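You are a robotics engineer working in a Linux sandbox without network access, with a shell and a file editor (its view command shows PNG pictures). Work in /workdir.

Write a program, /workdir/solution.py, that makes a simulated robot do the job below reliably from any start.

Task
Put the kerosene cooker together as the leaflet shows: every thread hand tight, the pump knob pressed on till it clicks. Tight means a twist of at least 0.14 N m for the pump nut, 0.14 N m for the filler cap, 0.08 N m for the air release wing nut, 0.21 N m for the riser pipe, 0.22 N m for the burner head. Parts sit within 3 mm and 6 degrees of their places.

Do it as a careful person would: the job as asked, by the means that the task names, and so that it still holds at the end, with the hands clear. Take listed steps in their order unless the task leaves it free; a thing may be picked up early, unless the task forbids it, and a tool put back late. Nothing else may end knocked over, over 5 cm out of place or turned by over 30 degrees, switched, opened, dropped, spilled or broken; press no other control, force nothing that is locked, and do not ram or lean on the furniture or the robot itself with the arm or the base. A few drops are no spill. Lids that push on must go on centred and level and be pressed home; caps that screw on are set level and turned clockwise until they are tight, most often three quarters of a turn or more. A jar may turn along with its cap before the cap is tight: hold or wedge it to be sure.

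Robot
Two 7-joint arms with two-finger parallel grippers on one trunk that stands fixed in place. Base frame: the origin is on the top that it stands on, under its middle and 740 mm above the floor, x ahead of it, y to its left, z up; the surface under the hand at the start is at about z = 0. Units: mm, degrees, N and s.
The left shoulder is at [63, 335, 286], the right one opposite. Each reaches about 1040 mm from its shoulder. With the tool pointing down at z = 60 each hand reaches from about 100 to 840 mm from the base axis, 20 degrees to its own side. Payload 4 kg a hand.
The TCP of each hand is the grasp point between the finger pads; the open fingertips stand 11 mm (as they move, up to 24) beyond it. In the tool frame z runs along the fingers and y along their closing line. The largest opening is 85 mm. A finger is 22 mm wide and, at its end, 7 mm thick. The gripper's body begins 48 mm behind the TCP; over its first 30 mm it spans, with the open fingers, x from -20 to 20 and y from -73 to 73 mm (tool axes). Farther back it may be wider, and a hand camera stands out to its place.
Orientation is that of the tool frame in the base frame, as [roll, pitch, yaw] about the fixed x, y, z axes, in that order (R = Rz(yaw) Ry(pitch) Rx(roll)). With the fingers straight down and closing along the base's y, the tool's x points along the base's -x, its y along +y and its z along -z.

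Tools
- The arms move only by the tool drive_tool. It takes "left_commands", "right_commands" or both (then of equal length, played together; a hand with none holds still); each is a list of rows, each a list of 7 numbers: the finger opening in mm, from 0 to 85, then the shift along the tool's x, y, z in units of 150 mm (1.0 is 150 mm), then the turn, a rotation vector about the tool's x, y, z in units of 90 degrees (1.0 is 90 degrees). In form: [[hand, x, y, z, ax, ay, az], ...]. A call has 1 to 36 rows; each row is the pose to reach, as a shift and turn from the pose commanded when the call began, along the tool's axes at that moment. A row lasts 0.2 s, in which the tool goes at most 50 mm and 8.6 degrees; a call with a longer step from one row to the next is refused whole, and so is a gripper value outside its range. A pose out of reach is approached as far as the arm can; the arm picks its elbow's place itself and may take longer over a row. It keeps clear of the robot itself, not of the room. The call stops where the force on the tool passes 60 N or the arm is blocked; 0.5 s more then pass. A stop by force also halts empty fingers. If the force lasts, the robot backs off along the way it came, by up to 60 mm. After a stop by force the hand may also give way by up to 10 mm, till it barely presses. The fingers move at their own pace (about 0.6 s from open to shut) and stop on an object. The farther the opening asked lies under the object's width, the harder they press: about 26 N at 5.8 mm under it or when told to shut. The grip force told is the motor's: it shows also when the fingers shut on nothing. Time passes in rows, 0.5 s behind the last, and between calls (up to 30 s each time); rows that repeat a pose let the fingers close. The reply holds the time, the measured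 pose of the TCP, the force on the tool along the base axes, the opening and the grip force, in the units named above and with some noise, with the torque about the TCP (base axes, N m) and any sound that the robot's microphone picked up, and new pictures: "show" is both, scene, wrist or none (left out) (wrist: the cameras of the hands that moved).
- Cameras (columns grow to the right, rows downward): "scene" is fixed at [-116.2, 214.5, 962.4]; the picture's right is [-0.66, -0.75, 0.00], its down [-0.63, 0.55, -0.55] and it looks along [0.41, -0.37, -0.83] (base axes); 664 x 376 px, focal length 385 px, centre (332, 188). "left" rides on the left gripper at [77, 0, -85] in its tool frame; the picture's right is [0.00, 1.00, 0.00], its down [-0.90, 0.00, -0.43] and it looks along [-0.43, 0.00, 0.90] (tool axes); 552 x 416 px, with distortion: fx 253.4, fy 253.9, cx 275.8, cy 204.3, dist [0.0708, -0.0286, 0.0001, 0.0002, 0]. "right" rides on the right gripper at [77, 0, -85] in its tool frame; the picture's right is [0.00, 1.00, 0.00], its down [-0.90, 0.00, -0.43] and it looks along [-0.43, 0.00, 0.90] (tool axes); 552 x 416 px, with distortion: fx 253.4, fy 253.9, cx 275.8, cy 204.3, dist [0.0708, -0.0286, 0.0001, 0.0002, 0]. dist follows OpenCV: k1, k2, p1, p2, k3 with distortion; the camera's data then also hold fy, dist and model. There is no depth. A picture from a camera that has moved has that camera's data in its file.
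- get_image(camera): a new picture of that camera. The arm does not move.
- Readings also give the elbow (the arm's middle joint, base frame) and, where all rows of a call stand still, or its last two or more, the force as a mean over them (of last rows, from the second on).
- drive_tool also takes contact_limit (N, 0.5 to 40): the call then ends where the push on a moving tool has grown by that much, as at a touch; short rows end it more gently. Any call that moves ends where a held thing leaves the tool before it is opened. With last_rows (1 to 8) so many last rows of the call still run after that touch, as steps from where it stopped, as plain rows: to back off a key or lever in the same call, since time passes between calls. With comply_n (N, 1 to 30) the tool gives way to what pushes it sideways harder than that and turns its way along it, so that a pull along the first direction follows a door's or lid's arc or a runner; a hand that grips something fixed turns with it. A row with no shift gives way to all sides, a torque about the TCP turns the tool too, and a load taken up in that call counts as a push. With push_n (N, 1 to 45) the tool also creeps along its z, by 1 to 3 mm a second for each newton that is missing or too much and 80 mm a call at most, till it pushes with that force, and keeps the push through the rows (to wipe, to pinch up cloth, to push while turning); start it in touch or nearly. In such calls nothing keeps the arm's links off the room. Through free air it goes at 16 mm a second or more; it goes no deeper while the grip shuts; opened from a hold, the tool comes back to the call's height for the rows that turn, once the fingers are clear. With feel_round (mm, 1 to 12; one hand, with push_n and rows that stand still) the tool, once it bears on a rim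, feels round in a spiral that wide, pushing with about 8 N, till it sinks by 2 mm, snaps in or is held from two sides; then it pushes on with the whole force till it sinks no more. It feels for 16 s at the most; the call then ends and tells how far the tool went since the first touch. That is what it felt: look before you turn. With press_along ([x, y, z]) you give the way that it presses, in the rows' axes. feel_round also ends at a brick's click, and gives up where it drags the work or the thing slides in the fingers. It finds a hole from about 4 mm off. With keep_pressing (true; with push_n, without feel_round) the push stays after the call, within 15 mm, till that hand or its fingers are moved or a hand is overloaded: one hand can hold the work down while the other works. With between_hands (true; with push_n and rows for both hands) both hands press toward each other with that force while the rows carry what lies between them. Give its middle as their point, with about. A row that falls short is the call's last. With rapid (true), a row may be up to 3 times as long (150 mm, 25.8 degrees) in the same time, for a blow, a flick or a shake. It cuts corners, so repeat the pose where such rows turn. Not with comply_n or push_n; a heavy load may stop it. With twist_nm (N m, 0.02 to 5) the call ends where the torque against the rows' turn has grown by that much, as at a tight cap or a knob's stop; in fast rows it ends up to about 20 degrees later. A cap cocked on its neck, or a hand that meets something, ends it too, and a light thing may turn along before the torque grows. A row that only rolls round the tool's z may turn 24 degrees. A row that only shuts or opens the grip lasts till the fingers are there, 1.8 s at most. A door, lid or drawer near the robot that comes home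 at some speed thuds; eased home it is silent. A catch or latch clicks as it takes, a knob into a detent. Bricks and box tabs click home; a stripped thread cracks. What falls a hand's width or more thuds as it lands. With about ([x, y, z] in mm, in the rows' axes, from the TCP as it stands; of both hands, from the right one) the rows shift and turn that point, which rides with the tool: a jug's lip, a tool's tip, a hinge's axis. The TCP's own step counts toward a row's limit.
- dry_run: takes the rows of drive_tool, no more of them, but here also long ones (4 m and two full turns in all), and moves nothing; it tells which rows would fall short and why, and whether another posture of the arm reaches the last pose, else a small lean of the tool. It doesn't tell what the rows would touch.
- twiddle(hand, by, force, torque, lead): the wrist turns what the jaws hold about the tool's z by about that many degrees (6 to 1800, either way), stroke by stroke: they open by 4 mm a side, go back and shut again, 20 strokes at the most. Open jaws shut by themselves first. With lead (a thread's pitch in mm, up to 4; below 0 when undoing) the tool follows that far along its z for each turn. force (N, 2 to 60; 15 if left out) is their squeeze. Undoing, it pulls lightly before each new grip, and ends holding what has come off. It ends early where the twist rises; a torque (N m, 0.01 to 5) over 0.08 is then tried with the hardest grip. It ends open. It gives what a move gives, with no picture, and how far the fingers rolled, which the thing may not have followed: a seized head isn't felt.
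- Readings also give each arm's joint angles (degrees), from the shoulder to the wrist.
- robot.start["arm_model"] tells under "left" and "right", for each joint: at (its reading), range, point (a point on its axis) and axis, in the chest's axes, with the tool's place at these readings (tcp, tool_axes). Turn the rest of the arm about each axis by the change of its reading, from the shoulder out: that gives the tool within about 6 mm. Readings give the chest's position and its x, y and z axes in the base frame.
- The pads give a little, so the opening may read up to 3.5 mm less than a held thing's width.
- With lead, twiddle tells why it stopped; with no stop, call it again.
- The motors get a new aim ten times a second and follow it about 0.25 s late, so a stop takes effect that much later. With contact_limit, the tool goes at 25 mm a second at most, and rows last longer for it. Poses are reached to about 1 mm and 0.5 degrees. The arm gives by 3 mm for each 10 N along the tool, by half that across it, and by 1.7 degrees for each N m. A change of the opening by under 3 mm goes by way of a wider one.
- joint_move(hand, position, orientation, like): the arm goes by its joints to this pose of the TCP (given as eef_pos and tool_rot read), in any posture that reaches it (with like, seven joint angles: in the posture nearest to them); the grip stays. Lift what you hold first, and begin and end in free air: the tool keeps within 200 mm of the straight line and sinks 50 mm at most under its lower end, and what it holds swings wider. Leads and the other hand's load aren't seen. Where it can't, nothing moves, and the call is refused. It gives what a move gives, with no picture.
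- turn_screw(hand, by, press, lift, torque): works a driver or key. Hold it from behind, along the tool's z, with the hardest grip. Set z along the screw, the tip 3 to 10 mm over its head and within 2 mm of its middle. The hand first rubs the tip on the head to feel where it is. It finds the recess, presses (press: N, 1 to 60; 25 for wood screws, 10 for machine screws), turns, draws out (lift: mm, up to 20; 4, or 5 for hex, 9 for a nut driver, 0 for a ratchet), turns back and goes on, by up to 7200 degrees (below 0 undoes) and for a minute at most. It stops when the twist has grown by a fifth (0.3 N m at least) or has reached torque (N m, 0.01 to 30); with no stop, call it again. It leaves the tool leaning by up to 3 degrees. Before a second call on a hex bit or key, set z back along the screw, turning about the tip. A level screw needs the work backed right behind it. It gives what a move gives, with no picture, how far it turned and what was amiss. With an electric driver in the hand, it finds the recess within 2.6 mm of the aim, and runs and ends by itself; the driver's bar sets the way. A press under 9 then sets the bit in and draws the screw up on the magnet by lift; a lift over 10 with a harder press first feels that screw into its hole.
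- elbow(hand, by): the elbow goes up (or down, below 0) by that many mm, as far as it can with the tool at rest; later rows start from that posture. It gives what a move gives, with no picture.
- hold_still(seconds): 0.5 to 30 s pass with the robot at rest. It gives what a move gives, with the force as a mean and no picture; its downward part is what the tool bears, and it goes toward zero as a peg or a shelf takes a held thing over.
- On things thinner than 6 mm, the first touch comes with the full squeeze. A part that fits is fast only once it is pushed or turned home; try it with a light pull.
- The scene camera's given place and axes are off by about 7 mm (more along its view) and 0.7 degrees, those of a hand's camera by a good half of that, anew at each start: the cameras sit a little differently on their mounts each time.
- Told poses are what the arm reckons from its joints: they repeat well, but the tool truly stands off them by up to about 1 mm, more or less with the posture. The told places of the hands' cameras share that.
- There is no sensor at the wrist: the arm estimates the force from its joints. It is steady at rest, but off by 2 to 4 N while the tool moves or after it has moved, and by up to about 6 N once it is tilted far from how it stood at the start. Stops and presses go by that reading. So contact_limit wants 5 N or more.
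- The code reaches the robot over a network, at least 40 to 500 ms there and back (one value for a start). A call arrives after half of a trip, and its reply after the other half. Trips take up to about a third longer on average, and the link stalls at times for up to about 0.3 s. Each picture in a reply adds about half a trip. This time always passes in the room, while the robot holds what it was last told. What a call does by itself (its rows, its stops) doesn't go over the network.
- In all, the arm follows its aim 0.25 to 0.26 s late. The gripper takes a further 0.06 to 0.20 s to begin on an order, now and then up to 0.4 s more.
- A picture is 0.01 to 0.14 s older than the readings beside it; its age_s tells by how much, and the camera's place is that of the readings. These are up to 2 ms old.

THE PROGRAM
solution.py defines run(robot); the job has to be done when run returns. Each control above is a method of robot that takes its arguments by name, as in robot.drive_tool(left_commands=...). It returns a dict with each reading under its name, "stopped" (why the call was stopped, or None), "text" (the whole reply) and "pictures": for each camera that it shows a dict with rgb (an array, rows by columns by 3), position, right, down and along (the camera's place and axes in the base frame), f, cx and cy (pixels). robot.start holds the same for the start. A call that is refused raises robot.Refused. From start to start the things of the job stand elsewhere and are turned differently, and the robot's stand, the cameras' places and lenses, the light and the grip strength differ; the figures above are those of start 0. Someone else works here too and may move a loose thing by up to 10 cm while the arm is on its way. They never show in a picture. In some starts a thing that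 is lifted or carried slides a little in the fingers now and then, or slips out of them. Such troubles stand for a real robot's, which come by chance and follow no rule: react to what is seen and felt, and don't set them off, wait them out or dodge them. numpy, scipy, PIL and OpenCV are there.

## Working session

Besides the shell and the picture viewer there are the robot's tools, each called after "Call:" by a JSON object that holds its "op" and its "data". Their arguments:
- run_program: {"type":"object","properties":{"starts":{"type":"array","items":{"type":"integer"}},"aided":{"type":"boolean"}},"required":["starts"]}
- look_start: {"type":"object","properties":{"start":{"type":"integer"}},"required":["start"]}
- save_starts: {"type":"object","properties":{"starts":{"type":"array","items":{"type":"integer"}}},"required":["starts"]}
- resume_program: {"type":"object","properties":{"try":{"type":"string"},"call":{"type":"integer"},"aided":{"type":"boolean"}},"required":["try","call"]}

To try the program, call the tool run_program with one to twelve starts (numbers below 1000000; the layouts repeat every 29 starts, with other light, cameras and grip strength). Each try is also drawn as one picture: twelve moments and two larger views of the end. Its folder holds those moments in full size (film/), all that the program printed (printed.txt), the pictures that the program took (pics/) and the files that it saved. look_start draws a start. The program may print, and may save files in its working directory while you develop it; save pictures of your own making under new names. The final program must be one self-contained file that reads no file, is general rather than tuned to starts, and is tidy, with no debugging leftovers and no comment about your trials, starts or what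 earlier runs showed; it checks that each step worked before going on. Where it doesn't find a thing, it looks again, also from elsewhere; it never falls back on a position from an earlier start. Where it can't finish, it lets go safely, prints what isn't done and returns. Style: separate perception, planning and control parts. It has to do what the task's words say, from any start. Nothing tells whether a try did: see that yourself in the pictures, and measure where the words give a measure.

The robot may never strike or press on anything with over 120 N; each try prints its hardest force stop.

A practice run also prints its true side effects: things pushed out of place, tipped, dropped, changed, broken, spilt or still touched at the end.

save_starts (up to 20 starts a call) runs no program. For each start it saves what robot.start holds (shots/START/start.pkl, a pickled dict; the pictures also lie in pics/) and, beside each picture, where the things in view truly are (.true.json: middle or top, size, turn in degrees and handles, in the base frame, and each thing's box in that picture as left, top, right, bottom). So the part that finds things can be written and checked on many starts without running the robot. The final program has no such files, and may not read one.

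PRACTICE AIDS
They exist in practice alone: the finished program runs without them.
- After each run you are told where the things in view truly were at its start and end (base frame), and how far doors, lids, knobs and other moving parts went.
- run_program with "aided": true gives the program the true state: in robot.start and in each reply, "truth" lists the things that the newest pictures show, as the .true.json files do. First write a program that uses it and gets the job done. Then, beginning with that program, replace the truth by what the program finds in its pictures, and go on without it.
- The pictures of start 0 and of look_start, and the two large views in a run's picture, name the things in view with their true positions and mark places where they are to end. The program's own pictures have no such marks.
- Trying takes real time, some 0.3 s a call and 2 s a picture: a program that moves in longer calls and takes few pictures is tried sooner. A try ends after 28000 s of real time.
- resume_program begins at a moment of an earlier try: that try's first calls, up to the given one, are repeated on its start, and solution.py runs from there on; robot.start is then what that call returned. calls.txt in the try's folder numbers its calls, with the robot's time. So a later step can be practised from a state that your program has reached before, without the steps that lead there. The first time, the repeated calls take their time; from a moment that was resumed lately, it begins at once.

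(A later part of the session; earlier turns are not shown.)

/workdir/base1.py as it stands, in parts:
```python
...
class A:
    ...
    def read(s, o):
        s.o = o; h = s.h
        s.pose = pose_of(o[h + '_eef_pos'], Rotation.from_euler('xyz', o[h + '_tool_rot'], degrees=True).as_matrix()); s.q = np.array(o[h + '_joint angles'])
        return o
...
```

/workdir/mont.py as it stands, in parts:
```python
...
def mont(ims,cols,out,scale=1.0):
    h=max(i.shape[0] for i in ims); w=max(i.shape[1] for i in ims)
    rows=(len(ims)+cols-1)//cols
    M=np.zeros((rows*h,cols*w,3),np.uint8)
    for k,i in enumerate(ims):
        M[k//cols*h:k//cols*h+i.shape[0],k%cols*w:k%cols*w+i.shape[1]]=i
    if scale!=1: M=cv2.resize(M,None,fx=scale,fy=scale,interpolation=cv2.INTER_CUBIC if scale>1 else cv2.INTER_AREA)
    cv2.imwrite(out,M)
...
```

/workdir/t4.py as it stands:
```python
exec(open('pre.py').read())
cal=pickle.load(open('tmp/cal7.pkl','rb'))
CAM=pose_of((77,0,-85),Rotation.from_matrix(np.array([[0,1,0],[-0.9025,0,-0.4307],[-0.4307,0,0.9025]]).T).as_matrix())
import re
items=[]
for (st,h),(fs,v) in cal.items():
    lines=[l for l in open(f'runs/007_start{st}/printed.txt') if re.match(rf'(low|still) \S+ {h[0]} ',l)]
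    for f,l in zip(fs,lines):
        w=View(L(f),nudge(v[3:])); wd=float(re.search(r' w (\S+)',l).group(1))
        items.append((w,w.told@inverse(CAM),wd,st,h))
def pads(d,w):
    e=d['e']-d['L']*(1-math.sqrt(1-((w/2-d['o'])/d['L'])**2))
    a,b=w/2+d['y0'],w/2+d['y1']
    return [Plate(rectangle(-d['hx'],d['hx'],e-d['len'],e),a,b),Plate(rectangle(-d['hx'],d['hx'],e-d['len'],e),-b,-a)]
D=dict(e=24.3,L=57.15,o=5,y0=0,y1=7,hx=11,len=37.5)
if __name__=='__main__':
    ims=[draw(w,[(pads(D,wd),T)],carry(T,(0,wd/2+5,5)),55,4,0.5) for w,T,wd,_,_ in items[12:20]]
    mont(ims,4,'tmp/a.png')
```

```bash
cd /workdir; cat src/a_head.py src/b_shapes.py src/d_view.py
```

```text
"""Assemble the kerosene cooker of the leaflet with a two-armed robot."""
import itertools
import math
from dataclasses import dataclass, field

import cv2
import numpy as np
from scipy import ndimage
from scipy.spatial import ConvexHull
from scipy.spatial.transform import Rotation

# =============================================================================
# Geometry (mm and degrees; a pose is a 4 x 4 matrix)
# =============================================================================

X, Y, Z = np.eye(3)


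def unit(v):
    v = np.asarray(v, float)
    return v / np.maximum(np.linalg.norm(v, axis=-1, keepdims=True), 1e-9)


def pose_of(position=(0, 0, 0), axes=np.eye(3)):
    pose = np.eye(4)
    pose[:3, :3], pose[:3, 3] = axes, position
    return pose


def shift(x=0.0, y=0.0, z=0.0):
    return pose_of((x, y, z))


def turn(axis, degrees=1.0):
    return pose_of(axes=Rotation.from_rotvec(np.multiply(axis, math.radians(degrees))).as_matrix())


def inverse(pose):
    return pose_of(-pose[:3, :3].T @ pose[:3, 3], pose[:3, :3].T)


def carry(pose, points):
    return np.asarray(points, float) @ pose[:3, :3].T + pose[:3, 3]


def nudge(six):
    """The pose for a shift and a rotation vector."""
    return shift(*six[:3]) @ turn(six[3:])


def rotation_vector(pose):
    return Rotation.from_matrix(pose[:3, :3]).as_rotvec(degrees=True)


def angle_between(a, b):
    return math.degrees(math.acos(np.clip(unit(a) @ unit(b), -1, 1)))


def tilt_of(pose):
    return angle_between(pose[:3, 2], Z)


def heading(v):
    return math.degrees(math.atan2(v[1], v[0]))


def bearing(degrees):
    return np.array([math.cos(math.radians(degrees)), math.sin(math.radians(degrees)), 0.0])


def wrapped(degrees, period=360.0):
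    return (degrees + period / 2) % period - period / 2


def flat_distance(a, b):
    return math.hypot(a[0] - b[0], a[1] - b[1])


class Lathe:
    """A solid of revolution about an upright axis; its outline (radius, height) runs anticlockwise."""

    def __init__(self, outline, at=(0, 0)):
        self.at = np.array([*at, 0.0])
        self.a = np.array(outline, float)
        self.b = np.roll(self.a, -1, axis=0)
        self.normal = unit((self.b - self.a)[:, ::-1] * [1, -1])
        self.faces = np.flatnonzero(self.a[:, 0] + self.b[:, 0] > 0)

    def _points(self, radius, angle, height):
        return np.stack(np.broadcast_arrays(radius * np.cos(angle), radius * np.sin(angle), height), -1)

    def edges(self, eye, spacing):
        """Points, tangents and outward directions of the creases and outlines that may show from the eye."""
        eye = eye - self.at
        away, facing = max(math.hypot(eye[0], eye[1]), 1e-6), math.atan2(eye[1], eye[0])
        found = []
        for k in self.faces:
            (r, z), n, before = self.a[k], self.normal[k], self.normal[k - 1]
            if r > 0:
                count = max(8, int(2 * math.pi * r / spacing))
                angle = np.arange(count) * 2 * math.pi / count
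                sight = np.c_[away * np.cos(angle - facing) - r, np.full(count, eye[2] - z)]
                front, front_before = sight @ n > 0, sight @ before > 0
                angle = angle[front | front_before if n @ before < 0.87 else front != front_before]
                out = unit(n + before)
                found.append((self._points(r, angle, z), self._points(1, angle + math.pi / 2, 0),
                              self._points(out[0], angle, out[1])))
            if n[0] > 0.05:
                cosine = (n[0] * r - n[1] * (eye[2] - z)) / (n[0] * away)
                if abs(cosine) < 1:
                    run = self.b[k] - self.a[k]
                    count = max(1, round(math.hypot(*run) / spacing))
                    along = np.tile(self.a[k] + np.outer((np.arange(count) + 0.5) / count, run), (2, 1))
                    angle = facing + np.repeat([-1, 1], count) * math.acos(cosine)
                    found.append((self._points(along[:, 0], angle, along[:, 1]),
                                  self._points(run[0], angle, run[1]), self._points(n[0], angle, n[1])))
        points, tangents, outward = map(np.concatenate, zip(*found))
        return points + self.at, unit(tangents), outward

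    def skin(self, spacing):
        """Points spread evenly over the surface, with their normals."""
        found = []
        for k in self.faces:
            run = self.b[k] - self.a[k]
            rings = max(1, round(math.hypot(*run) / spacing))
            for r, z in self.a[k] + np.outer((np.arange(rings) + 0.5) / rings, run):
                count = max(3, int(2 * math.pi * r / spacing))
                angle = np.arange(count) * 2 * math.pi / count
                found.append((self._points(r, angle, z), self._points(self.normal[k, 0], angle, self.normal[k, 1])))
        points, normals = map(np.concatenate, zip(*found))
        return points + self.at, normals

    def hides(self, points, eye):
        """Which of the points lie behind this solid."""
        p, d = points - self.at, eye - points
        qa, qb, qc = [v[:, None] for v in ((d[:, :2] ** 2).sum(1), (p[:, :2] * d[:, :2]).sum(1), (p[:, :2] ** 2).sum(1))]
        (r0, z0), (r1, z1) = self.a[self.faces].T, self.b[self.faces].T
        pz, dz, flat = p[:, 2:], d[:, 2:], z0 == z1
        with np.errstate(all="ignore"):
            t = (z0[flat] - pz) / dz
            radius = np.sqrt(qa * t * t + 2 * qb * t + qc)
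            hit = ((t > 0) & (t < 1) & ((radius - r0[flat]) * (radius - r1[flat]) <= 0)).any(1)
            r0, z0, r1, z1 = r0[~flat], z0[~flat], r1[~flat], z1[~flat]
            slope = (r1 - r0) / (z1 - z0)
            u, v = r0 + slope * (pz - z0), slope * dz
            a, b, c = qa - v * v, qb - u * v, qc - u * u
            root = np.sqrt(b * b - a * c)
            for t in ((-b - root) / a, (-b + root) / a):
                z = pz + t * dz
                hit |= ((t > 0) & (t < 1) & ((z - z0) * (z - z1) <= 0)).any(1)
        return hit


class Plate:
    """A convex outline (x, z), anticlockwise, drawn out along y from `near` to `far` and then placed."""

    def __init__(self, outline, near, far, place=np.eye(4)):
        outline = np.array(outline, float)
        n = len(outline)
        self.corners = carry(place, [(x, y, z) for y in (near, far) for x, z in outline])
        side = unit((np.roll(outline, -1, axis=0) - outline)[:, ::-1] * [1, -1])
        self.normals = np.array([(x, 0, z) for x, z in side] + [-Y, Y]) @ place[:3, :3].T
        self.offsets = (self.normals @ self.corners.T).max(1)
        self.lines = [line for k in range(n) for line in (
            (k, (k + 1) % n, k, n), (n + k, n + (k + 1) % n, k, n + 1), (k, n + k, k, (k - 1) % n))]

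    def edges(self, eye, spacing):
        front = self.normals @ eye > self.offsets
        found = []
        for i, j, f, g in self.lines:
            if front[f] != front[g] or front[f] and self.normals[f] @ self.normals[g] < 0.6:
                run = self.corners[j] - self.corners[i]
                count = max(1, round(np.linalg.norm(run) / spacing))
                found.append((self.corners[i] + np.outer((np.arange(count) + 0.5) / count, run),
                              np.tile(unit(run), (count, 1)), np.tile(unit(self.normals[f] + self.normals[g]), (count, 1))))
        return tuple(map(np.concatenate, zip(*found))) if found else (np.zeros((0, 3)),) * 3

    def skin(self, spacing):
        found = []
        for normal, offset in zip(self.normals, self.offsets):
            corners = self.corners[self.corners @ normal > offset - 1e-6]
            u = unit(corners[1] - corners[0])
            basis = np.array([u, np.cross(normal, u)])
            low, high = (corners @ basis.T).min(0), (corners @ basis.T).max(0)
            counts = np.maximum(1, np.round((high - low) / spacing)).astype(int)
            cells = (np.array(list(np.ndindex(*counts))) + 0.5) / counts
            points = (low + cells * (high - low)) @ basis + offset * normal
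            points = points[(points @ self.normals.T < self.offsets + 1e-6).all(1)]
            found.append((points, np.tile(normal, (len(points), 1))))
        return tuple(map(np.concatenate, zip(*found)))

    def hides(self, points, eye):
        rate = (eye - points) @ self.normals.T
        t = (self.offsets - points @ self.normals.T) / np.where(np.abs(rate) < 1e-9, 1e-9, rate)
        enter = np.where(rate <= -1e-9, t, 0).max(1)
        return np.maximum(enter, 0) < np.minimum(np.where(rate > -1e-9, t, 1).min(1), 1)


def rectangle(x0, x1, z0, z1):
    return [(x0, z0), (x1, z0), (x1, z1), (x0, z1)]


def hidden(points, eye, bodies):
    """Which points lie behind any of the bodies, each given as (solids, pose)."""
    behind = np.zeros(len(points), bool)
    for solids, pose in bodies:
        back = inverse(pose)
        local, local_eye = carry(back, points), carry(back, eye)
        for solid in solids:
            behind[~behind] = solid.hides(local[~behind], local_eye)
    return behind


class View:
    """A picture with its camera. `mount` corrects the told pose of the camera."""

    def __init__(self, picture, mount=np.eye(4)):
        axes = Rotation.from_matrix(np.array([picture["right"], picture["down"], picture["along"]]).T).as_matrix()
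        self.told = pose_of(picture["position"], axes)
        self.mount = mount
        self.focal = np.array([picture["f"], picture.get("fy", picture["f"])])
        self.centre = np.array([picture["cx"], picture["cy"]]) - 0.5
        self.radial = np.array(picture.get("dist", (0, 0)))[:2]
        self.rgb = cv2.GaussianBlur(np.asarray(picture["rgb"], np.float32), (0, 0), 0.6)
        self.open = np.zeros(self.rgb.shape[:2], np.float32)
        self.open[3:-3, 3:-3] = 1

    @property
    def pose(self):
        return self.told @ self.mount

    @property
    def eye(self):
        return self.pose[:3, 3]

    def project(self, points, pose=None):
        local = carry(inverse(self.pose if pose is None else pose), points)
        xy = np.clip(local[..., :2] / np.maximum(local[..., 2:], 1e-3), -1.6, 1.6)
        r2 = np.minimum((xy ** 2).sum(-1, keepdims=True), 2.2)
        return xy * (1 + self.radial[0] * r2 + self.radial[1] * r2 ** 2) * self.focal + self.centre

    def rays(self, pixels):
        bent = (np.asarray(pixels, float) - self.centre) / self.focal
        xy = bent
        for _ in range(5):
            r2 = (xy ** 2).sum(-1, keepdims=True)
            xy = bent / (1 + self.radial[0] * r2 + self.radial[1] * r2 ** 2)
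        return unit(np.concatenate([xy, np.ones_like(xy[..., :1])], -1)) @ self.pose[:3, :3].T

    def on_plane(self, pixels, height):
        rays = self.rays(pixels)
        return self.eye + rays * (height - self.eye[2]) / np.minimum(rays[..., 2:], -1e-3)

    def shows(self, pixels):
        return sample(self.open, pixels) > 0.99


def sample(image, pixels):
    """The image at an array of pixel positions, interpolated."""
    flat = np.asarray(pixels, np.float32).reshape(-1, 2)
    count = len(flat)
    grid = np.zeros((count // 512 + 1, 512, 2), np.float32)
    grid.reshape(-1, 2)[:count] = flat
    values = cv2.remap(image, grid, None, cv2.INTER_LINEAR).reshape(-1, *image.shape[2:])[:count]
    return values.reshape(np.shape(pixels)[:-1] + image.shape[2:])


def contour(view, solids, pose, others=(), spacing=2.5):
    """The visible edge points of a body (in its own frame), with their pixels and normals in the picture."""
    eye = carry(inverse(pose), view.eye)
    step = spacing * np.linalg.norm(eye) / view.focal[0]
    points, tangents, outward = map(np.concatenate, zip(*(solid.edges(eye, step) for solid in solids)))
    pixels = view.project(carry(pose, points))
    keep = view.shows(pixels)
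    keep[keep] = ~hidden(carry(pose, points + 0.25 * outward)[keep], view.eye, [(solids, pose), *others])
    points, pixels = points[keep], pixels[keep]
    along = unit(view.project(carry(pose, points + 0.1 * tangents[keep])) - pixels)
    return points, pixels, along[:, ::-1] * [1, -1]


def nearest_edges(view, pixels, normals, sigma):
    """For each pixel: how far along its normal the likeliest edge lies, and how clear it is (0 to 1)."""
    reach = math.ceil(2.5 * sigma) + 1
    steps = np.arange(-reach, reach + 0.1, 0.5)
    line = pixels[:, None] + steps[:, None] * normals[:, None]
    along = (normals[:, ::-1] * [1, -1])[:, None]
    profile = sum(sample(view.rgb, line + k * along) for k in (-1, 0, 1)) / 3
    slope = np.linalg.norm(profile[:, 2:] - profile[:, :-2], axis=-1) / (profile[:, 1:-1].mean(-1) + 40)
    before, here, after = slope[:, :-2], slope[:, 1:-1], slope[:, 2:]
    clarity = here ** 2 / (here ** 2 + 0.06 ** 2) * ((here >= before) & (here > after)) * view.shows(line[:, 2:-2])
    best = np.argmax(clarity * here ** 0.25 * np.exp(-0.5 * (steps[2:-2] / sigma) ** 2), axis=1)
    pick = np.arange(len(pixels)), best
    fine = (before[pick] - after[pick]) / np.minimum(before[pick] - 2 * here[pick] + after[pick], -1e-9) / 2
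    return steps[2:-2][best] + 0.5 * np.clip(fine, -0.5, 0.5), clarity[pick]


@dataclass
class Fit:
    values: np.ndarray
    support: float      # the share of the model's edges that the pictures confirm
    count: int
    spread: np.ndarray  # the standard error of each value


def fit_edges(scene, start, slack, sigmas=(3, 2, 1.2, 0.8, 0.8), spacing=2.5):
    """Adjust some values until the edges of bodies meet those in the pictures.

    scene(values) lists (view, its mount, solids, their pose, bodies in front); slack tells how far
    each value is expected to be from its start."""
    start, slack = np.array(start, float), np.array(slack, float)
    values, info = start.copy(), np.diag(slack ** -2.0)
    miss = clarity = np.zeros(0)
    for sigma in sigmas:
        found = []
        for view, mount, solids, pose, others in scene(values):
            view.mount = mount
            points, pixels, normals = contour(view, solids, pose, others, spacing)
            offset, clear = nearest_edges(view, pixels, normals, sigma)
            found.append((points, normals, (pixels * normals).sum(1) + offset, clear))

        def misses(trial):
            return np.concatenate([
                (view.project(carry(pose, points), view.told @ mount) * normals).sum(1) - goal
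                for (view, mount, _, pose, _), (points, normals, goal, _) in zip(scene(trial), found)])

        clarity, miss = np.concatenate([f[3] for f in found]), misses(values)
        jacobian = np.array([(misses(values + 0.01 * e) - miss) / 0.01 for e in np.eye(len(values))]).T
        for _ in range(4):
            weight = clarity / (1 + (miss / (0.6 * sigma)) ** 2) ** 2
            info = jacobian.T @ (weight[:, None] * jacobian) + np.diag(slack ** -2.0)
            step = -np.linalg.solve(info, jacobian.T @ (weight * miss) + (values - start) / slack ** 2)
            values, miss = values + step, miss + jacobian @ step
    support = float(np.mean(clarity * np.exp(-0.5 * (miss / 0.8) ** 2))) if len(miss) else 0.0
    return Fit(values, support, len(miss), np.sqrt(np.diag(np.linalg.inv(info))))
```

```bash
cd /workdir; cat src/f_kin.py base1.py dev.py pre.py tankdims.py mont.py cam.py tab.py
```

```text
class Linkage:
    """The kinematics of one arm: a shoulder, an elbow and a wrist, with the elbow kept on top."""

    MARGINS = np.array([5, 5, 5, 5, 8, 4, 8])

    def __init__(self, model, chest):
        points, axes = np.array(model["point"]) + chest, unit(model["axis"])
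        tool = pose_of(np.array(model["tcp"]) + chest, Rotation.from_matrix(np.array(model["tool_axes"]).T).as_matrix())
        self.shoulder = np.array([*points[0, :2], points[1, 2]])
        self.upper, self.fore = np.linalg.norm(points[3] - points[1]), np.linalg.norm(points[5] - points[3])
        self.hand = np.linalg.norm(tool[:3, 3] - points[5])
        self.low, self.high = np.array(model["range"]).T + np.outer([1, -1], self.MARGINS)
        self.signs, reached = np.zeros(7), np.eye(4)
        for k, (axis, angle) in enumerate(zip(axes, model["at"])):
            own = Y if k % 2 else Z
            self.signs[k] = np.sign(axis @ reached[:3, :3] @ own)
            reached = reached @ turn(own, self.signs[k] * angle)
        self.flange = reached[:3, :3].T @ tool[:3, :3]

    def solve(self, pose):
        """The joint angles for a pose of the tool, or None."""
        reach = pose[:3, 3] - self.hand * pose[:3, 2] - self.shoulder
        span, out = np.linalg.norm(reach), math.hypot(reach[0], reach[1])
        bend = (span ** 2 - self.upper ** 2 - self.fore ** 2) / (2 * self.upper * self.fore)
        if abs(bend) > 0.97 or out < 90:
            return None
        bend, swing = math.acos(bend), math.atan2(reach[1], reach[0])
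        lean = math.atan2(out, reach[2]) - math.atan2(self.fore * math.sin(bend), self.upper + self.fore * math.cos(bend))
        (c, s), (cp, sp) = (math.cos(swing), math.sin(swing)), (math.cos(lean + bend), math.sin(lean + bend))
        rest = np.array([[c * cp, s * cp, -sp], [-s, c, 0], [c * sp, s * sp, cp]]) @ pose[:3, :3] @ self.flange.T
        side = 1 if rest[0, 2] > -0.3 * abs(rest[1, 2]) else -1
        joints = self.signs * np.degrees([
            swing, lean, 0, bend, math.atan2(side * rest[1, 2], side * rest[0, 2]),
            side * math.acos(np.clip(rest[2, 2], -1, 1)), math.atan2(side * rest[2, 1], -side * rest[2, 0])])
        return joints if (joints >= self.low).all() and (joints <= self.high).all() else None

    def bones(self, joints):
        """The shoulder, elbow and wrist, and the pose of the tool."""
        reached, points = pose_of(self.shoulder), []
        for k, (angle, length) in enumerate(zip(self.signs * joints, (0, self.upper, 0, self.fore, 0, self.hand, 0))):
            reached = reached @ turn(Y if k % 2 else Z, angle) @ shift(z=length)
            points.append(reached[:3, 3])
        return np.array(points[0:5:2]), reached @ pose_of(axes=self.flange)


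DOWN = turn(Y, 180)
def hand_at(p, cam_bearing): return shift(*p) @ turn(Z, cam_bearing + 180) @ DOWN
def ext(w): return 24.3 - 57.15 * (1 - math.cos(math.asin((w / 2 - 5) / 57.15)))
class A:
    def __init__(s, robot, h):
        s.r = robot; s.h = h; s.k = Linkage(robot.start['arm_model'][h], np.array(robot.start['chest position'])); s.read(robot.start); s.grip = 85.; s.cmd = s.pose
    def read(s, o):
        s.o = o; h = s.h
        s.pose = pose_of(o[h + '_eef_pos'], Rotation.from_euler('xyz', o[h + '_tool_rot'], degrees=True).as_matrix()); s.q = np.array(o[h + '_joint angles'])
        return o
    def say(s, tag=''):
        o, h = s.o, s.h
        e = inverse(s.cmd) @ s.pose
        print(tag, o['time_s'], h[0], o[h+'_eef_pos'], 'err', e[:3,3].round(1), rotation_vector(e).round(1), 'w', o[h+'_width'], o[h+'_gripper_force'], 'F', o[h+'_ft_force'], o[h+'_wrist_torque'], s.q.round().astype(int), o['stopped'] or '', {k: v for k, v in o.items() if not k.startswith(('left', 'right', 'chest', 'time_s', 'text', 'pictures', 'truth', 'stopped'))} or '')
    def jm(s, T):
        q = s.k.solve(T)
        if q is None: print('no ik'); return None
        try: s.read(s.r.joint_move(hand=s.h, position=T[:3,3].tolist(), orientation=Rotation.from_matrix(T[:3,:3]).as_euler('xyz', degrees=True).tolist(), like=q.tolist()))
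        except s.r.Refused as e: print('refused', e); return None
        s.cmd = T; return s.o
    def rows(s, poses, grip=None, **kw):
        if grip is not None: s.grip = grip
        b = inverse(s.cmd); rows = []; prev = np.zeros(3)
        for P in poses:
            rv = rotation_vector(b @ P); n = np.linalg.norm(rv)
            if n > 1e-6: rv = min((rv * (1 + 360 * k / n) for k in (-2, -1, 0, 1, 2)), key=lambda v: np.linalg.norm(v - prev))
            prev = rv
            rows.append([float(v) for v in (s.grip, *((b @ P)[:3,3] / 150), *(rv / 90))])
        o = s.read(s.r.drive_tool(**{s.h + '_commands': rows}, **kw))
        s.cmd = s.pose if o['stopped'] or 'push_n' in kw else poses[-1]
        return o
    def line(s, T, step=45, hold=0, **kw):
        d = inverse(s.cmd) @ T; rv = rotation_vector(d)
        n = max(1, math.ceil(np.linalg.norm(d[:3,3]) / step), math.ceil(np.linalg.norm(rv) / 8))
        return s.rows([s.cmd @ nudge(np.r_[d[:3,3], rv] * k / n) for k in range(1, n + 1)] + [T] * hold, **kw)
    def roll(s, deg, step=24, **kw):
        n = math.ceil(abs(deg) / step)
        return s.rows([s.cmd @ turn(Z, deg * k / n) for k in range(1, n + 1)], **kw)
import glob,json,pickle,sys,time,os
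from mont import mont
def L(f):
    import cv2
    j=json.load(open(f[:-4]+'.json')); j['rgb']=cv2.imread(f)[:,:,::-1].copy(); return j
def draw(view, bodies, centre=None, half=None, z=3, g=0.75, others=()):
    im=(255*(np.clip(view.rgb[:,:,::-1],0,255)/255.)**g).astype(np.uint8)
    if centre is None: u0=np.zeros(2); size=(im.shape[1]*z,im.shape[0]*z)
    else: u0=view.project(np.array(centre,float))-half; size=(2*half*z,2*half*z)
    im=cv2.warpAffine(im,np.array([[z,0,-u0[0]*z],[0,z,-u0[1]*z]],float),(int(size[0]),int(size[1])),flags=cv2.INTER_CUBIC)
    for solids,pose in bodies:
        _,px,_=contour(view,solids,pose,others)
        for p in (px-u0)*z: cv2.circle(im,(int(p[0]*16),int(p[1]*16)),12,(255,0,255),-1,cv2.LINE_AA,4)
    return im
def fit_dims(scene, D, slack, sigmas=(3,2,2,1.5,1.2,1,.8,.8,.8), spacing=2.0):
    """scene(dict)-> list of (view,mount,solids,pose,others); slack: dict of free keys"""
    keys=list(slack); x0=np.array([D[k] for k in keys],float); s=np.array([slack[k] for k in keys],float); x=x0+1e-3*np.random.RandomState(0).rand(len(keys))
    def ev(x,steps=None):
        out=[];st=[]
        for i,(view,mount,solids,pose,others) in enumerate(scene({**D,**dict(zip(keys,x))})):
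            view.mount=mount; eye=carry(inverse(pose),view.eye)
            step=spacing*np.linalg.norm(eye)/view.focal[0] if steps is None else steps[i]; st.append(step)
            p,t,o=map(np.concatenate,zip(*(q.edges(eye,step) for q in solids)))
            out.append((view,solids,pose,others,p,t,o,view.project(carry(pose,p))))
        return out,st
    for sg in sigmas:
        base,st=ev(x); K=[];N=[];M=[];Cl=[]
        for view,solids,pose,others,p,t,o,px in base:
            keep=view.shows(px)&~hidden(carry(pose,p+.25*o),view.eye,[(solids,pose),*others])
            n=unit(view.project(carry(pose,p+.1*t))-px)[:,::-1]*[1,-1]
            off,cl=nearest_edges(view,px[keep],n[keep],sg); K.append(keep);N.append(n[keep]);M.append(-off);Cl.append(cl)
        miss=np.concatenate(M); cl=np.concatenate(Cl); J=[]
        for e in np.eye(len(x)):
            o2,_=ev(x+1e-7*e,st)
            J.append(np.concatenate([((b[7][k]-a[7][k])*n).sum(1)/1e-7 if len(a[7])==len(b[7]) else np.zeros(k.sum()) for a,b,k,n in zip(base,o2,K,N)]))
        J=np.array(J).T
        for _ in range(4):
            w=cl/(1+(miss/(.6*sg))**2)**2
            H=J.T@(w[:,None]*J)+np.diag(s**-2.); d=-np.linalg.solve(H,J.T@(w*miss)+(x-x0)/s**2); x=x+d; miss=miss+J@d
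    print('support',np.mean(cl*np.exp(-.5*(miss/.8)**2)))
    print({k:round(float(v),2) for k,v in zip(keys,x)})
    return {**D,**dict(zip(keys,x))}
for _f in ['src/a_head.py','src/b_shapes.py','src/d_view.py','dev.py','tankdims.py']: exec(open(_f).read())
np.set_printoptions(precision=2,suppress=True,linewidth=150)
D={'sr': 97, 'so': 9.5, 'sm': 7.62, 'si': 6.0, 'sz': 75, 'pr': 54.0, 'pz': 113, 'po': 10.53, 'pi': 7.6, 'pso': 14.38, 'psz': 103, 'fr': 54, 'fz': 95, 'fo': 11.6, 'fi': 8.77, 'fso': 15.62, 'fsz': 85, 'bo': 13.02, 'bz': 85.4, 'to': 4.03, 'tz': 93.7, 'ar': 56.0, 'ao': 7.52, 'az': 85.14, 'ato': 3.01, 'atz': 92.39, 'R': 85, 'Rz': 55}
def tank(d):
    s=[Lathe([(0,8),(70,10),(80,14),(84,20),(d['R'],28),(d['R'],d['Rz']-5),(d['R']-1.5,d['Rz']+2),(d['R']-6,d['Rz']+8),(70,68),(50,73),(25,76),(0,77)])]
    for k in range(4):
        s.append(Lathe([(0,0),(d['so'],0),(d['so'],d['sz']),(d['sm'],d['sz']),(d['si'],d['sz']-2),(d['si'],20),(0,20)],d['sr']*bearing(45+90*k)[:2]))
    s.append(Lathe([(0,50),(d['pso'],50),(d['pso'],d['psz']),(d['po'],d['psz']),(d['po'],d['pz']),(d['pi'],d['pz']),(d['pi'],52),(0,52)],(d['pr'],0)))
    s.append(Lathe([(0,50),(d['fso'],50),(d['fso'],d['fsz']),(d['fo'],d['fsz']),(d['fo'],d['fz']),(d['fi'],d['fz']),(d['fi'],52),(0,52)],(-d['fr'],0)))
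    s.append(Lathe([(0,50),(d['bo'],50),(d['bo'],d['bz']),(d['to'],d['bz']),(d['to'],d['tz']),(0,d['tz'])]))
    s.append(Lathe([(0,50),(d['ao'],50),(d['ao'],d['az']),(d['ato'],d['az']),(d['ato'],d['atz']),(0,d['atz'])],(0,-d['ar'])))
    return s
import sys,cv2,numpy as np,glob
def mont(ims,cols,out,scale=1.0):
    h=max(i.shape[0] for i in ims); w=max(i.shape[1] for i in ims)
    rows=(len(ims)+cols-1)//cols
    M=np.zeros((rows*h,cols*w,3),np.uint8)
    for k,i in enumerate(ims):
        M[k//cols*h:k//cols*h+i.shape[0],k%cols*w:k%cols*w+i.shape[1]]=i
    if scale!=1: M=cv2.resize(M,None,fx=scale,fy=scale,interpolation=cv2.INTER_CUBIC if scale>1 else cv2.INTER_AREA)
    cv2.imwrite(out,M)
def load(f,g=0.8):
    im=cv2.imread(f); im=(255*(im/255.)**g).astype(np.uint8)
    cv2.putText(im,f.split('/')[-1][:-4],(3,12),0,0.45,(0,255,255),1); return im
if __name__=='__main__':
    out,cols,scale=sys.argv[1],int(sys.argv[2]),float(sys.argv[3])
    mont([load(f) for f in sys.argv[4:]],cols,out,scale)
import json,numpy as np,cv2
def load(f):
    j=json.load(open(f[:-4]+'.json')); j['rgb']=cv2.imread(f)[:,:,::-1].copy(); return j
def proj(j,P):
    P=np.atleast_2d(P).astype(float)
    R=np.array([j['right'],j['down'],j['along']]); q=(P-j['position'])@R.T
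    x=q[:,:2]/q[:,2:]
    if 'dist' in j:
        r2=(x**2).sum(1,keepdims=True); d=j['dist']; x=x*(1+d[0]*r2+d[1]*r2**2)
    return x*[j['f'],j.get('fy',j['f'])]+[j['cx'],j['cy']]
def crop(j,P,half=45,z=4,g=0.75):
    u=proj(j,P)[0]
    M=np.array([[z,0,-(u[0]-half)*z],[0,z,-(u[1]-half)*z]])
    im=cv2.warpAffine(j['rgb'][:,:,::-1],M,(2*half*z,2*half*z),flags=cv2.INTER_CUBIC)
    return (255*(im/255.)**g).astype(np.uint8)
def rect(j,c,ex,ey,hx,hy,s=10,g=0.6,grid=5):
    xs=(np.arange(int(2*hx*s))/s-hx); ys=(np.arange(int(2*hy*s))/s-hy)
    X,Y=np.meshgrid(xs,ys)
    P=np.array(c,float)+X[...,None]*np.array(ex,float)-Y[...,None]*np.array(ey,float)
    u=proj(j,P.reshape(-1,3)).reshape(*X.shape,2).astype(np.float32)
    im=cv2.remap(j['rgb'][:,:,::-1].copy(),u[...,0],u[...,1],cv2.INTER_CUBIC)
    im=(255*(im/255.)**g).astype(np.uint8)
    if grid:
        for x in np.arange(-(hx//grid)*grid,hx,grid):
            for y in np.arange(-(hy//grid)*grid,hy,grid):
                cv2.circle(im,(int((x+hx)*s),int((y+hy)*s)),1,(255,0,255) if (x%10==0 and y%10==0) else (255,255,0),-1)
    return im
import json,pickle,collections
import numpy as np
D=collections.defaultdict(list)
for i in range(29):
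    th={}
    for c in ['scene','left','right']:
        for t in json.load(open(f'shots/{i}/pics/000_{c}.true.json'))['things']:
            th[(t['name'],tuple(t['centre']))]=t
    for (n,c),t in th.items(): D[n].append((i,t))
for n,l in D.items():
    print('==',n,len(l))
    if n=='cooker leg':
        l=l[::4]
    print(' | '.join(f"{i}:{int(t['centre'][0])},{int(t['centre'][1])},{int(t['centre'][2])} y{int(t['yaw'])}"+(f" T{t['tilt']}" if t['tilt'] else '') for i,t in l))
    print(set(tuple(t['size']) for i,t in l), set(k for i,t in l for k in t))
for i in range(29):
    s=pickle.load(open(f'shots/{i}/start.pkl','rb'))
    print(i,s['left_eef_pos'],s['left_tool_rot'][2],s['right_eef_pos'],s['right_tool_rot'][2],s['chest position'],[round(v) for v in s['arm_model']['right']['point'][0]],[round(v) for v in s['arm_model']['left']['point'][0]])
```

```bash
cd /workdir; cat e3.py e4.py; echo ------; cat t5.py t6.py; ls runs/005_start17/pics | wc -l; ls runs/006_start20/pics | wc -l; cat shots/0/pics/000_scene.true.json | head -c 1500
```

```text
def ext(w): return 24.3 - 57.15 * (1 - math.cos(math.asin((w / 2 - 5) / 57.15)))
def run(robot):
    b = Bot(robot)
    def truth(name):
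        for cam in ('right','scene','left'):
            for t in robot.get_image(camera=cam)['truth']:
                if t['name'] == name: return t
    def still(h, g, n=4):
        b.grip[h] = g
        return b.call('drive_tool', **{h + '_commands': [[g, 0, 0, 0, 0, 0, 0]] * n})
    def brief(o, h='right'): print(o['time_s'], o[h+'_eef_pos'], o[h+'_tool_rot'], o[h+'_width'], o[h+'_gripper_force'], o[h+'_ft_force'], o[h+'_joint angles'], o['stopped'])
    S = np.array([420., -130, 330])
    # left camera: horizontal tool pointing -y, camera on top
    RL = np.c_[[0, 0, 1.], [-1, 0, 0], [0, -1, 0]]
    print(np.linalg.det(RL))
    o = b.move('left', [420, 150, 300], RL); brief(o, 'left')
    parts = [('priming dish',(379,-308,15),52,7), ('outer burner cap',(290,-424,15),42,10), ('pump nut',(441,-186,16),32,7), ('pump knob',(377,-426,13),26,8), ('filler cap',(478,-112,17),35,7), ('burner head',(467,-260,34),50,7), ('air release wing nut',(221,-19,14),3,8), ('riser pipe',(213,-412,32),9,8),('inner burner cap',(82,-75,11),27,8)]
    for name, c, w, depth in parts:
        b.move('right', [max(c[0],300), c[1], 200], DOWN, grip=min(85, w + 20))
        t = truth(name)
        print(name, t)
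        if t is None: t = dict(centre=c, foot_top_z=[0, 2*c[2]], yaw=0)
        yaw = 0
        if 'wing' in name: yaw = t['yaw']
        if 'inner' in name: yaw = 0
        R = Rz(yaw) @ DOWN
        p = np.array([*t['centre'][:2], t['foot_top_z'][1] - depth + ext(w)])
        if 'riser' in name:
            R = Rz(-28) @ Ry(12) @ DOWN
            p = np.array([*t['centre'][:2], t['foot_top_z'][1] - depth]) - R[:, 2] * ext(w)
        b.move('right', p + [0, 0, 60], R); b.shot('right')
        b.move('right', p, step=15); o = b.move('right', p); brief(o)
        o = still('right', 0); brief(o)
        b.move('right', p + [0, 0, 60], step=15); b.shot('right')
        b.move('right', [p[0], p[1], 330])
        R2 = Rz(90) @ Rz(-yaw) @ R if 'riser' not in name else Rz(118) @ R
        o = b.move('right', S, R2); o = b.move('right', S, R2); brief(o)
        mid = S + R2[:, 2] * (ext(w) - depth) - [0, 0, (t['foot_top_z'][1] - t['foot_top_z'][0]) / 2]
        for el in (0, -45):
            Rl = Rx(el) @ RL
            eye = mid - Rl[:, 2] * 85
            b.move('left', eye - Rl @ CAM_P + [0, 60, -30], Rl)
            b.move('left', eye - Rl @ CAM_P, Rl); o = b.move('left', eye - Rl @ CAM_P, Rl); brief(o, 'left')
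            b.shot('left'); print('MID', name, list(mid))
            b.move('left', eye - Rl @ CAM_P + [0, 60, -30], Rl)
        b.move('left', [420, 150, 300], RL)
        b.move('right', [p[0], p[1], 330], R)
        b.move('right', p + [0, 0, 30]); b.move('right', p + [0,0,.5], step=10)
        still('right', min(85, w + 20)); b.move('right', p + [0, 0, 160])
def run(robot):
    import time
    t0 = time.time()
    arms = {h: A(robot, h) for h in ('left', 'right')}
    c = np.array([t for t in robot.start['truth'] if t['name'] == 'cooker tank'][0]['centre'])
    for h, a in arms.items():
        sg = 1 if h == 'left' else -1
        a.jm(hand_at(a.k.shoulder * [1,1,0] + 330 * bearing(30 * sg) + [0,0,330], 30 * sg)); a.say('park')
    for h, a in arms.items():
        park = a.cmd
        az = heading(c - a.k.shoulder)
        if a.jm(hand_at([*c[:2], 300], az + 135)) is None: continue
        a.say('over')
        a.line(hand_at([*c[:2], 165], az + 135), hold=1, show='wrist'); a.say('low')
        for g in (85, 45, 12):
            a.roll(90, grip=g, step=23); a.say('roll')
            a.rows([a.cmd], show='wrist'); a.say('still')
        a.line(a.cmd @ shift(z=-135), grip=85); a.say('up')
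        a.jm(park); a.say('park')
    print('real', time.time() - t0, t0)
------
exec(open('t4.py').read().split("\nif __name__")[0])
exec(open('tankdims.py').read()); S=tank(D)
print(CAM)
PD=dict(e=24.5,L=57.15,o=5,y0=0.2,y1=6.8,hx=11,len=37.4)
def pads(d,w):
    e=d['e']-d['L']*(1-math.sqrt(1-((w/2-d['o'])/d['L'])**2))
    a,b=w/2+d['y0'],w/2+d['y1']
    return [Plate(rectangle(-d['hx'],d['hx'],e-d['len'],e),a,b),Plate(rectangle(-d['hx'],d['hx'],e-d['len'],e),-b,-a)]
allit=[]
for (st,h),(fs,v) in cal.items():
    lines=[l for l in open(f'runs/007_start{st}/printed.txt') if re.match(rf'(low|still) \S+ {h[0]} ',l)]
    it=[i for i in items if i[3]==st and i[4]==h]; it2=[]
    for (w,Tt,wd,_,_),l in zip(it,lines):
        Tt=Tt.copy(); Tt[:3,3]=eval(re.search(r'\[.*?\]',l).group(0)); w.told=Tt@CAM; it2.append((w,Tt,wd))
    T=lambda v: shift(v[0],v[1])@turn(Z,v[2])
    f=fit_edges(lambda v:[(w,nudge(v[3:]),S,T(v),[(pads(PD,wd),Tt)]) for w,Tt,wd in it2],v,[1,1,1,4,4,4,.4,.4,.4],(6,5,4,3,2,1.5,1,.8,.8))
    g=fit_edges(lambda v:[(w,nudge(v),pads(PD,wd),Tt,()) for w,Tt,wd in it2],np.zeros(6),[4,4,6,.4,.4,.4],(10,8,6,5,4,3,2,1.5,1,.8,.8))
    m=nudge(f.values[3:])
    print(st,h,f.values,round(f.support,2),'fingers',g.values,round(g.support,2))
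    e=fit_dims(lambda e:[(w,m,pads(e,wd),Tt@shift(e['x'],e['y']),()) for w,Tt,wd in it2],{**PD,'x':0,'y':0},dict(e=3,x=3,y=3,y0=2,y1=2,len=3,L=10,o=3,hx=1),(3,2,1.5,1,.8))
exec(open('pre.py').read())
import re
cal=pickle.load(open('tmp/cal7.pkl','rb'))
for (st,h),(fs,v) in cal.items():
    s=pickle.load(open(f'shots/{st}/start.pkl','rb'))
    T=pose_of(s[h+'_eef_pos'],Rotation.from_euler('xyz',s[h+'_tool_rot'],degrees=True).as_matrix())
    M=inverse(T)@View(s['pictures'][h]).told
    print(st,h,M[:3,3],end=' : ')
    lines=[l for l in open(f'runs/007_start{st}/printed.txt') if re.match(rf'(low|still) \S+ {h[0]} ',l)]
    for f,l in zip(fs,lines):
        p=np.array(eval(re.search(r'\[.*?\]',l).group(0))); w=View(L(f)); R=w.told[:3,:3]@M[:3,:3].T
        print(R.T@(w.told[:3,3]-p),end=' ')
    print(' true', (M@nudge(v[3:]))[:3,3])
70
96
{"time_s": 0.0, "things": [{"name": "cooker tank", "centre": [322.0, -141.0, 57.0], "size": [170.0, 170.0, 113.0], "yaw": -102.0, "tilt": 0, "foot_top_z": [0.0, 113.0], "box": [288, 166, 363, 242]}, {"name": "pump plunger", "centre": [196.0, 39.0, 46.0], "size": [15.0, 15.0, 80.0], "yaw": -82.0, "tilt": 0, "foot_top_z": [6.0, 86.0], "box": [301, 268, 307, 279]}, {"name": "fibre washer", "centre": [219.0, -337.0, 18.0], "size": [25.0, 24.0, 3.0], "yaw": -90.0, "tilt": 0, "foot_top_z": [16.0, 19.0], "box": [394, 188, 402, 195]}, {"name": "priming dish", "centre": [482.0, -529.0, 14.0], "size": [52.0, 52.0, 13.0], "yaw": -163.0, "tilt": 21, "foot_top_z": [-3.0, 32.0], "box": [372, 106, 387, 118]}, {"name": "inner burner cap", "centre": [130.0, -153.0, 11.0], "size": [27.0, 27.0, 21.0], "yaw": 62.0, "tilt": 0, "foot_top_z": [0.0, 21.0], "box": [370, 246, 381, 258]}, {"name": "outer burner cap", "centre": [218.0, -611.0, 15.0], "size": [42.0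, 42.0, 29.0], "yaw": 0.0, "tilt": 0, "foot_top_z": [0.0, 29.0], "box": [449, 137, 464, 152]}, {"name": "cooker leg", "centre": [166.0, 245.0, 106.0], "size": [12.0, 12.0, 199.0], "yaw": -82.0, "tilt": 0, "foot_top_z": [6.0, 205.0], "box": [225, 323, 246, 346]}, {"name": "cooker leg", "centre": [174.0, 193.0, 106.0], "size": [12.0, 12.0, 199.0], "yaw": -82.0, "tilt": 0, "foot_top_z": [6.0, 205.0], "box": [244, 303, 262, 328]}, {"name": "cooker leg", "centre": [181.0, 142.0, 106.0], "size": [12.0, 12.0, 199.0], "yaw": -82.0, "tilt": 0, "foot_top
```

View /workdir/start0/pics/000_scene.png

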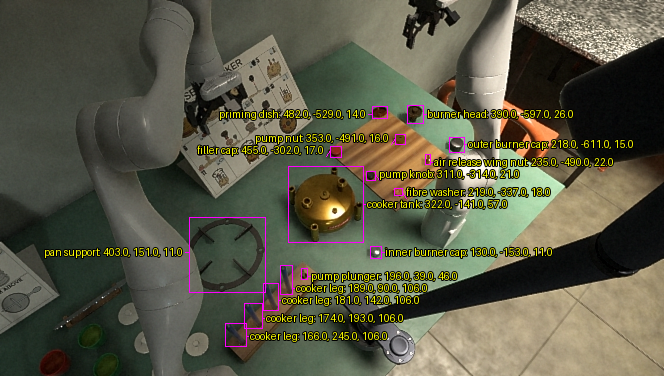

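```bash
cd /workdir; ls runs/006_start20/pics/*.png | xargs -n1 basename | tr '\n' ' '; echo; grep MID runs/006_start20/printed.txt; python mont.py tmp/m1.png 6 0.6 runs/005_start17/pics/*.png; cat e2.py | tail -30; cat t4.py | head -12
```

```text
000_left.png 000_right.png 000_scene.png 003_right.png 006_right.png 012_right.png 021_left.png 026_left.png 038_right.png 040_right.png 046_right.png 054_left.png 060_left.png 072_right.png 074_right.png 080_right.png 088_left.png 094_left.png 106_right.png 108_right.png 114_right.png 122_left.png 128_left.png 139_right.png 141_right.png 147_right.png 155_left.png 160_left.png 171_right.png 173_right.png 179_right.png 186_left.png 192_left.png 202_right.png 204_right.png 210_right.png 217_left.png 223_left.png 233_right.png 235_right.png 241_right.png 248_left.png 254_left.png 264_right.png 266_right.png 271_right.png 279_left.png 284_left.png 
MID priming dish [np.float64(420.0), np.float64(-130.0), np.float64(310.19811856575535)]
MID priming dish [np.float64(420.0), np.float64(-130.0), np.float64(310.19811856575535)]
MID outer burner cap [np.float64(420.0), np.float64(-130.0), np.float64(303.48541670622114)]
MID outer burner cap [np.float64(420.0), np.float64(-130.0), np.float64(303.48541670622114)]
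MID pump nut [np.float64(420.0), np.float64(-130.0), np.float64(306.2686082555006)]
MID pump nut [np.float64(420.0), np.float64(-130.0), np.float64(306.2686082555006)]
MID pump knob [np.float64(420.0), np.float64(-130.0), np.float64(301.7627001881164)]
MID pump knob [np.float64(420.0), np.float64(-130.0), np.float64(301.7627001881164)]
MID filler cap [np.float64(420.0), np.float64(-130.0), np.float64(305.5837691788301)]
MID filler cap [np.float64(420.0), np.float64(-130.0), np.float64(305.5837691788301)]
MID burner head [np.float64(420.0), np.float64(-130.0), np.float64(290.31382064435303)]
MID burner head [np.float64(420.0), np.float64(-130.0), np.float64(290.31382064435303)]
MID air release wing nut [np.float64(420.0), np.float64(-130.0), np.float64(299.80727478459676)]
MID air release wing nut [np.float64(420.0), np.float64(-130.0), np.float64(299.80727478459676)]
MID riser pipe [np.float64(420.0), np.float64(-133.3885058016472), np.float64(282.5583335794281)]
MID riser pipe [np.float64(420.0), np.float64(-133.3885058016472), np.float64(282.5583335794281)]
MID inner burner cap [np.float64(420.0), np.float64(-130.0), np.float64(303.83564341691573)]
MID inner burner cap [np.float64(420.0), np.float64(-130.0), np.float64(303.83564341691573)]
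    for yaw, d, z in [(0, 77, 200), (0, 77, 150), (0, 0, 160), (-60, -20, 160), (-120, -20, 160), (-180, 0, 160), (60, 0, 160)]:
        R = Rz(yaw) @ DOWN
        p = c - R[:, 0] * d; p[2] = z
        b.move('left', [*b.pose('left')[0][:2], 260])
        b.move('left', [*p[:2], 260], R)
        if yaw in (0, -180, -60):
            o = b.move('left', p, R)
        b.shot('left')
    b.move('left', [450, 100, 330], DOWN)
    # pan support
    for p in ([502, 253, 150], [425, 253, 100], [502, 330, 40], [430, 180, 40]):
        b.move('left', [*p[:2], 250], DOWN)
        b.move('left', p); b.shot('left')
        b.move('left', [*p[:2], 250], DOWN)
    # legs from the front side
    for p in ([331, 288, 230], [251, 288, 240], [328, 184, 100]):
        b.move('left', [*p[:2], 260], DOWN)
        b.move('left', p); b.shot('left')
        b.move('left', [*p[:2], 260], DOWN)
    b.move('left', [450, 300, 330], DOWN)
    parts = dict(washer=(255,-150,18), dish=(482,-436,7), inner=(196,-153,13), nut=(375,-303,16), knob=(172,-287,13), filler=(475,-144,17), wing=(446,-298,22), riser=(484,-373,40))
    b.move('right', [400, -400, 300], Rz(-30) @ DOWN)
    for n, c in parts.items():
        if n in ('knob','inner'): continue
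        for d, z in ((77, 85), (0, 85), (-60, 85)):
            p = [c[0] + d, c[1], z]
            if n == 'washer': p[2] = 130
            b.move('right', [*p[:2], 140], DOWN)
            b.move('right', p); b.shot('right')
            b.move('right', [*p[:2], 140], DOWN)
exec(open('pre.py').read())
cal=pickle.load(open('tmp/cal7.pkl','rb'))
CAM=pose_of((77,0,-85),Rotation.from_matrix(np.array([[0,1,0],[-0.9025,0,-0.4307],[-0.4307,0,0.9025]]).T).as_matrix())
import re
items=[]
for (st,h),(fs,v) in cal.items():
    lines=[l for l in open(f'runs/007_start{st}/printed.txt') if re.match(rf'(low|still) \S+ {h[0]} ',l)]
    for f,l in zip(fs,lines):
        w=View(L(f),nudge(v[3:])); wd=float(re.search(r' w (\S+)',l).group(1))
        items.append((w,w.told@inverse(CAM),wd,st,h))
def pads(d,w):
    e=d['e']-d['L']*(1-math.sqrt(1-((w/2-d['o'])/d['L'])**2))
```

```bash
cd /workdir; python - <<'E'
exec(open('pre.py').read())
import glob
fs=sorted(glob.glob('runs/006_start20/pics/*_left.png'))[1:]
ims=[]
for f in fs:
    im=cv2.imread(f)[104:304,176:376]
    im=cv2.resize((255*(im/255.)**0.65).astype(np.uint8),None,fx=1.6,fy=1.6,interpolation=cv2.INTER_CUBIC)
    cv2.putText(im,f.split('/')[-1][:3],(3,12),0,0.45,(0,255,255),1); ims.append(im)
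mont(ims,6,'tmp/m2.png')
E
```

```text
(no output)
```

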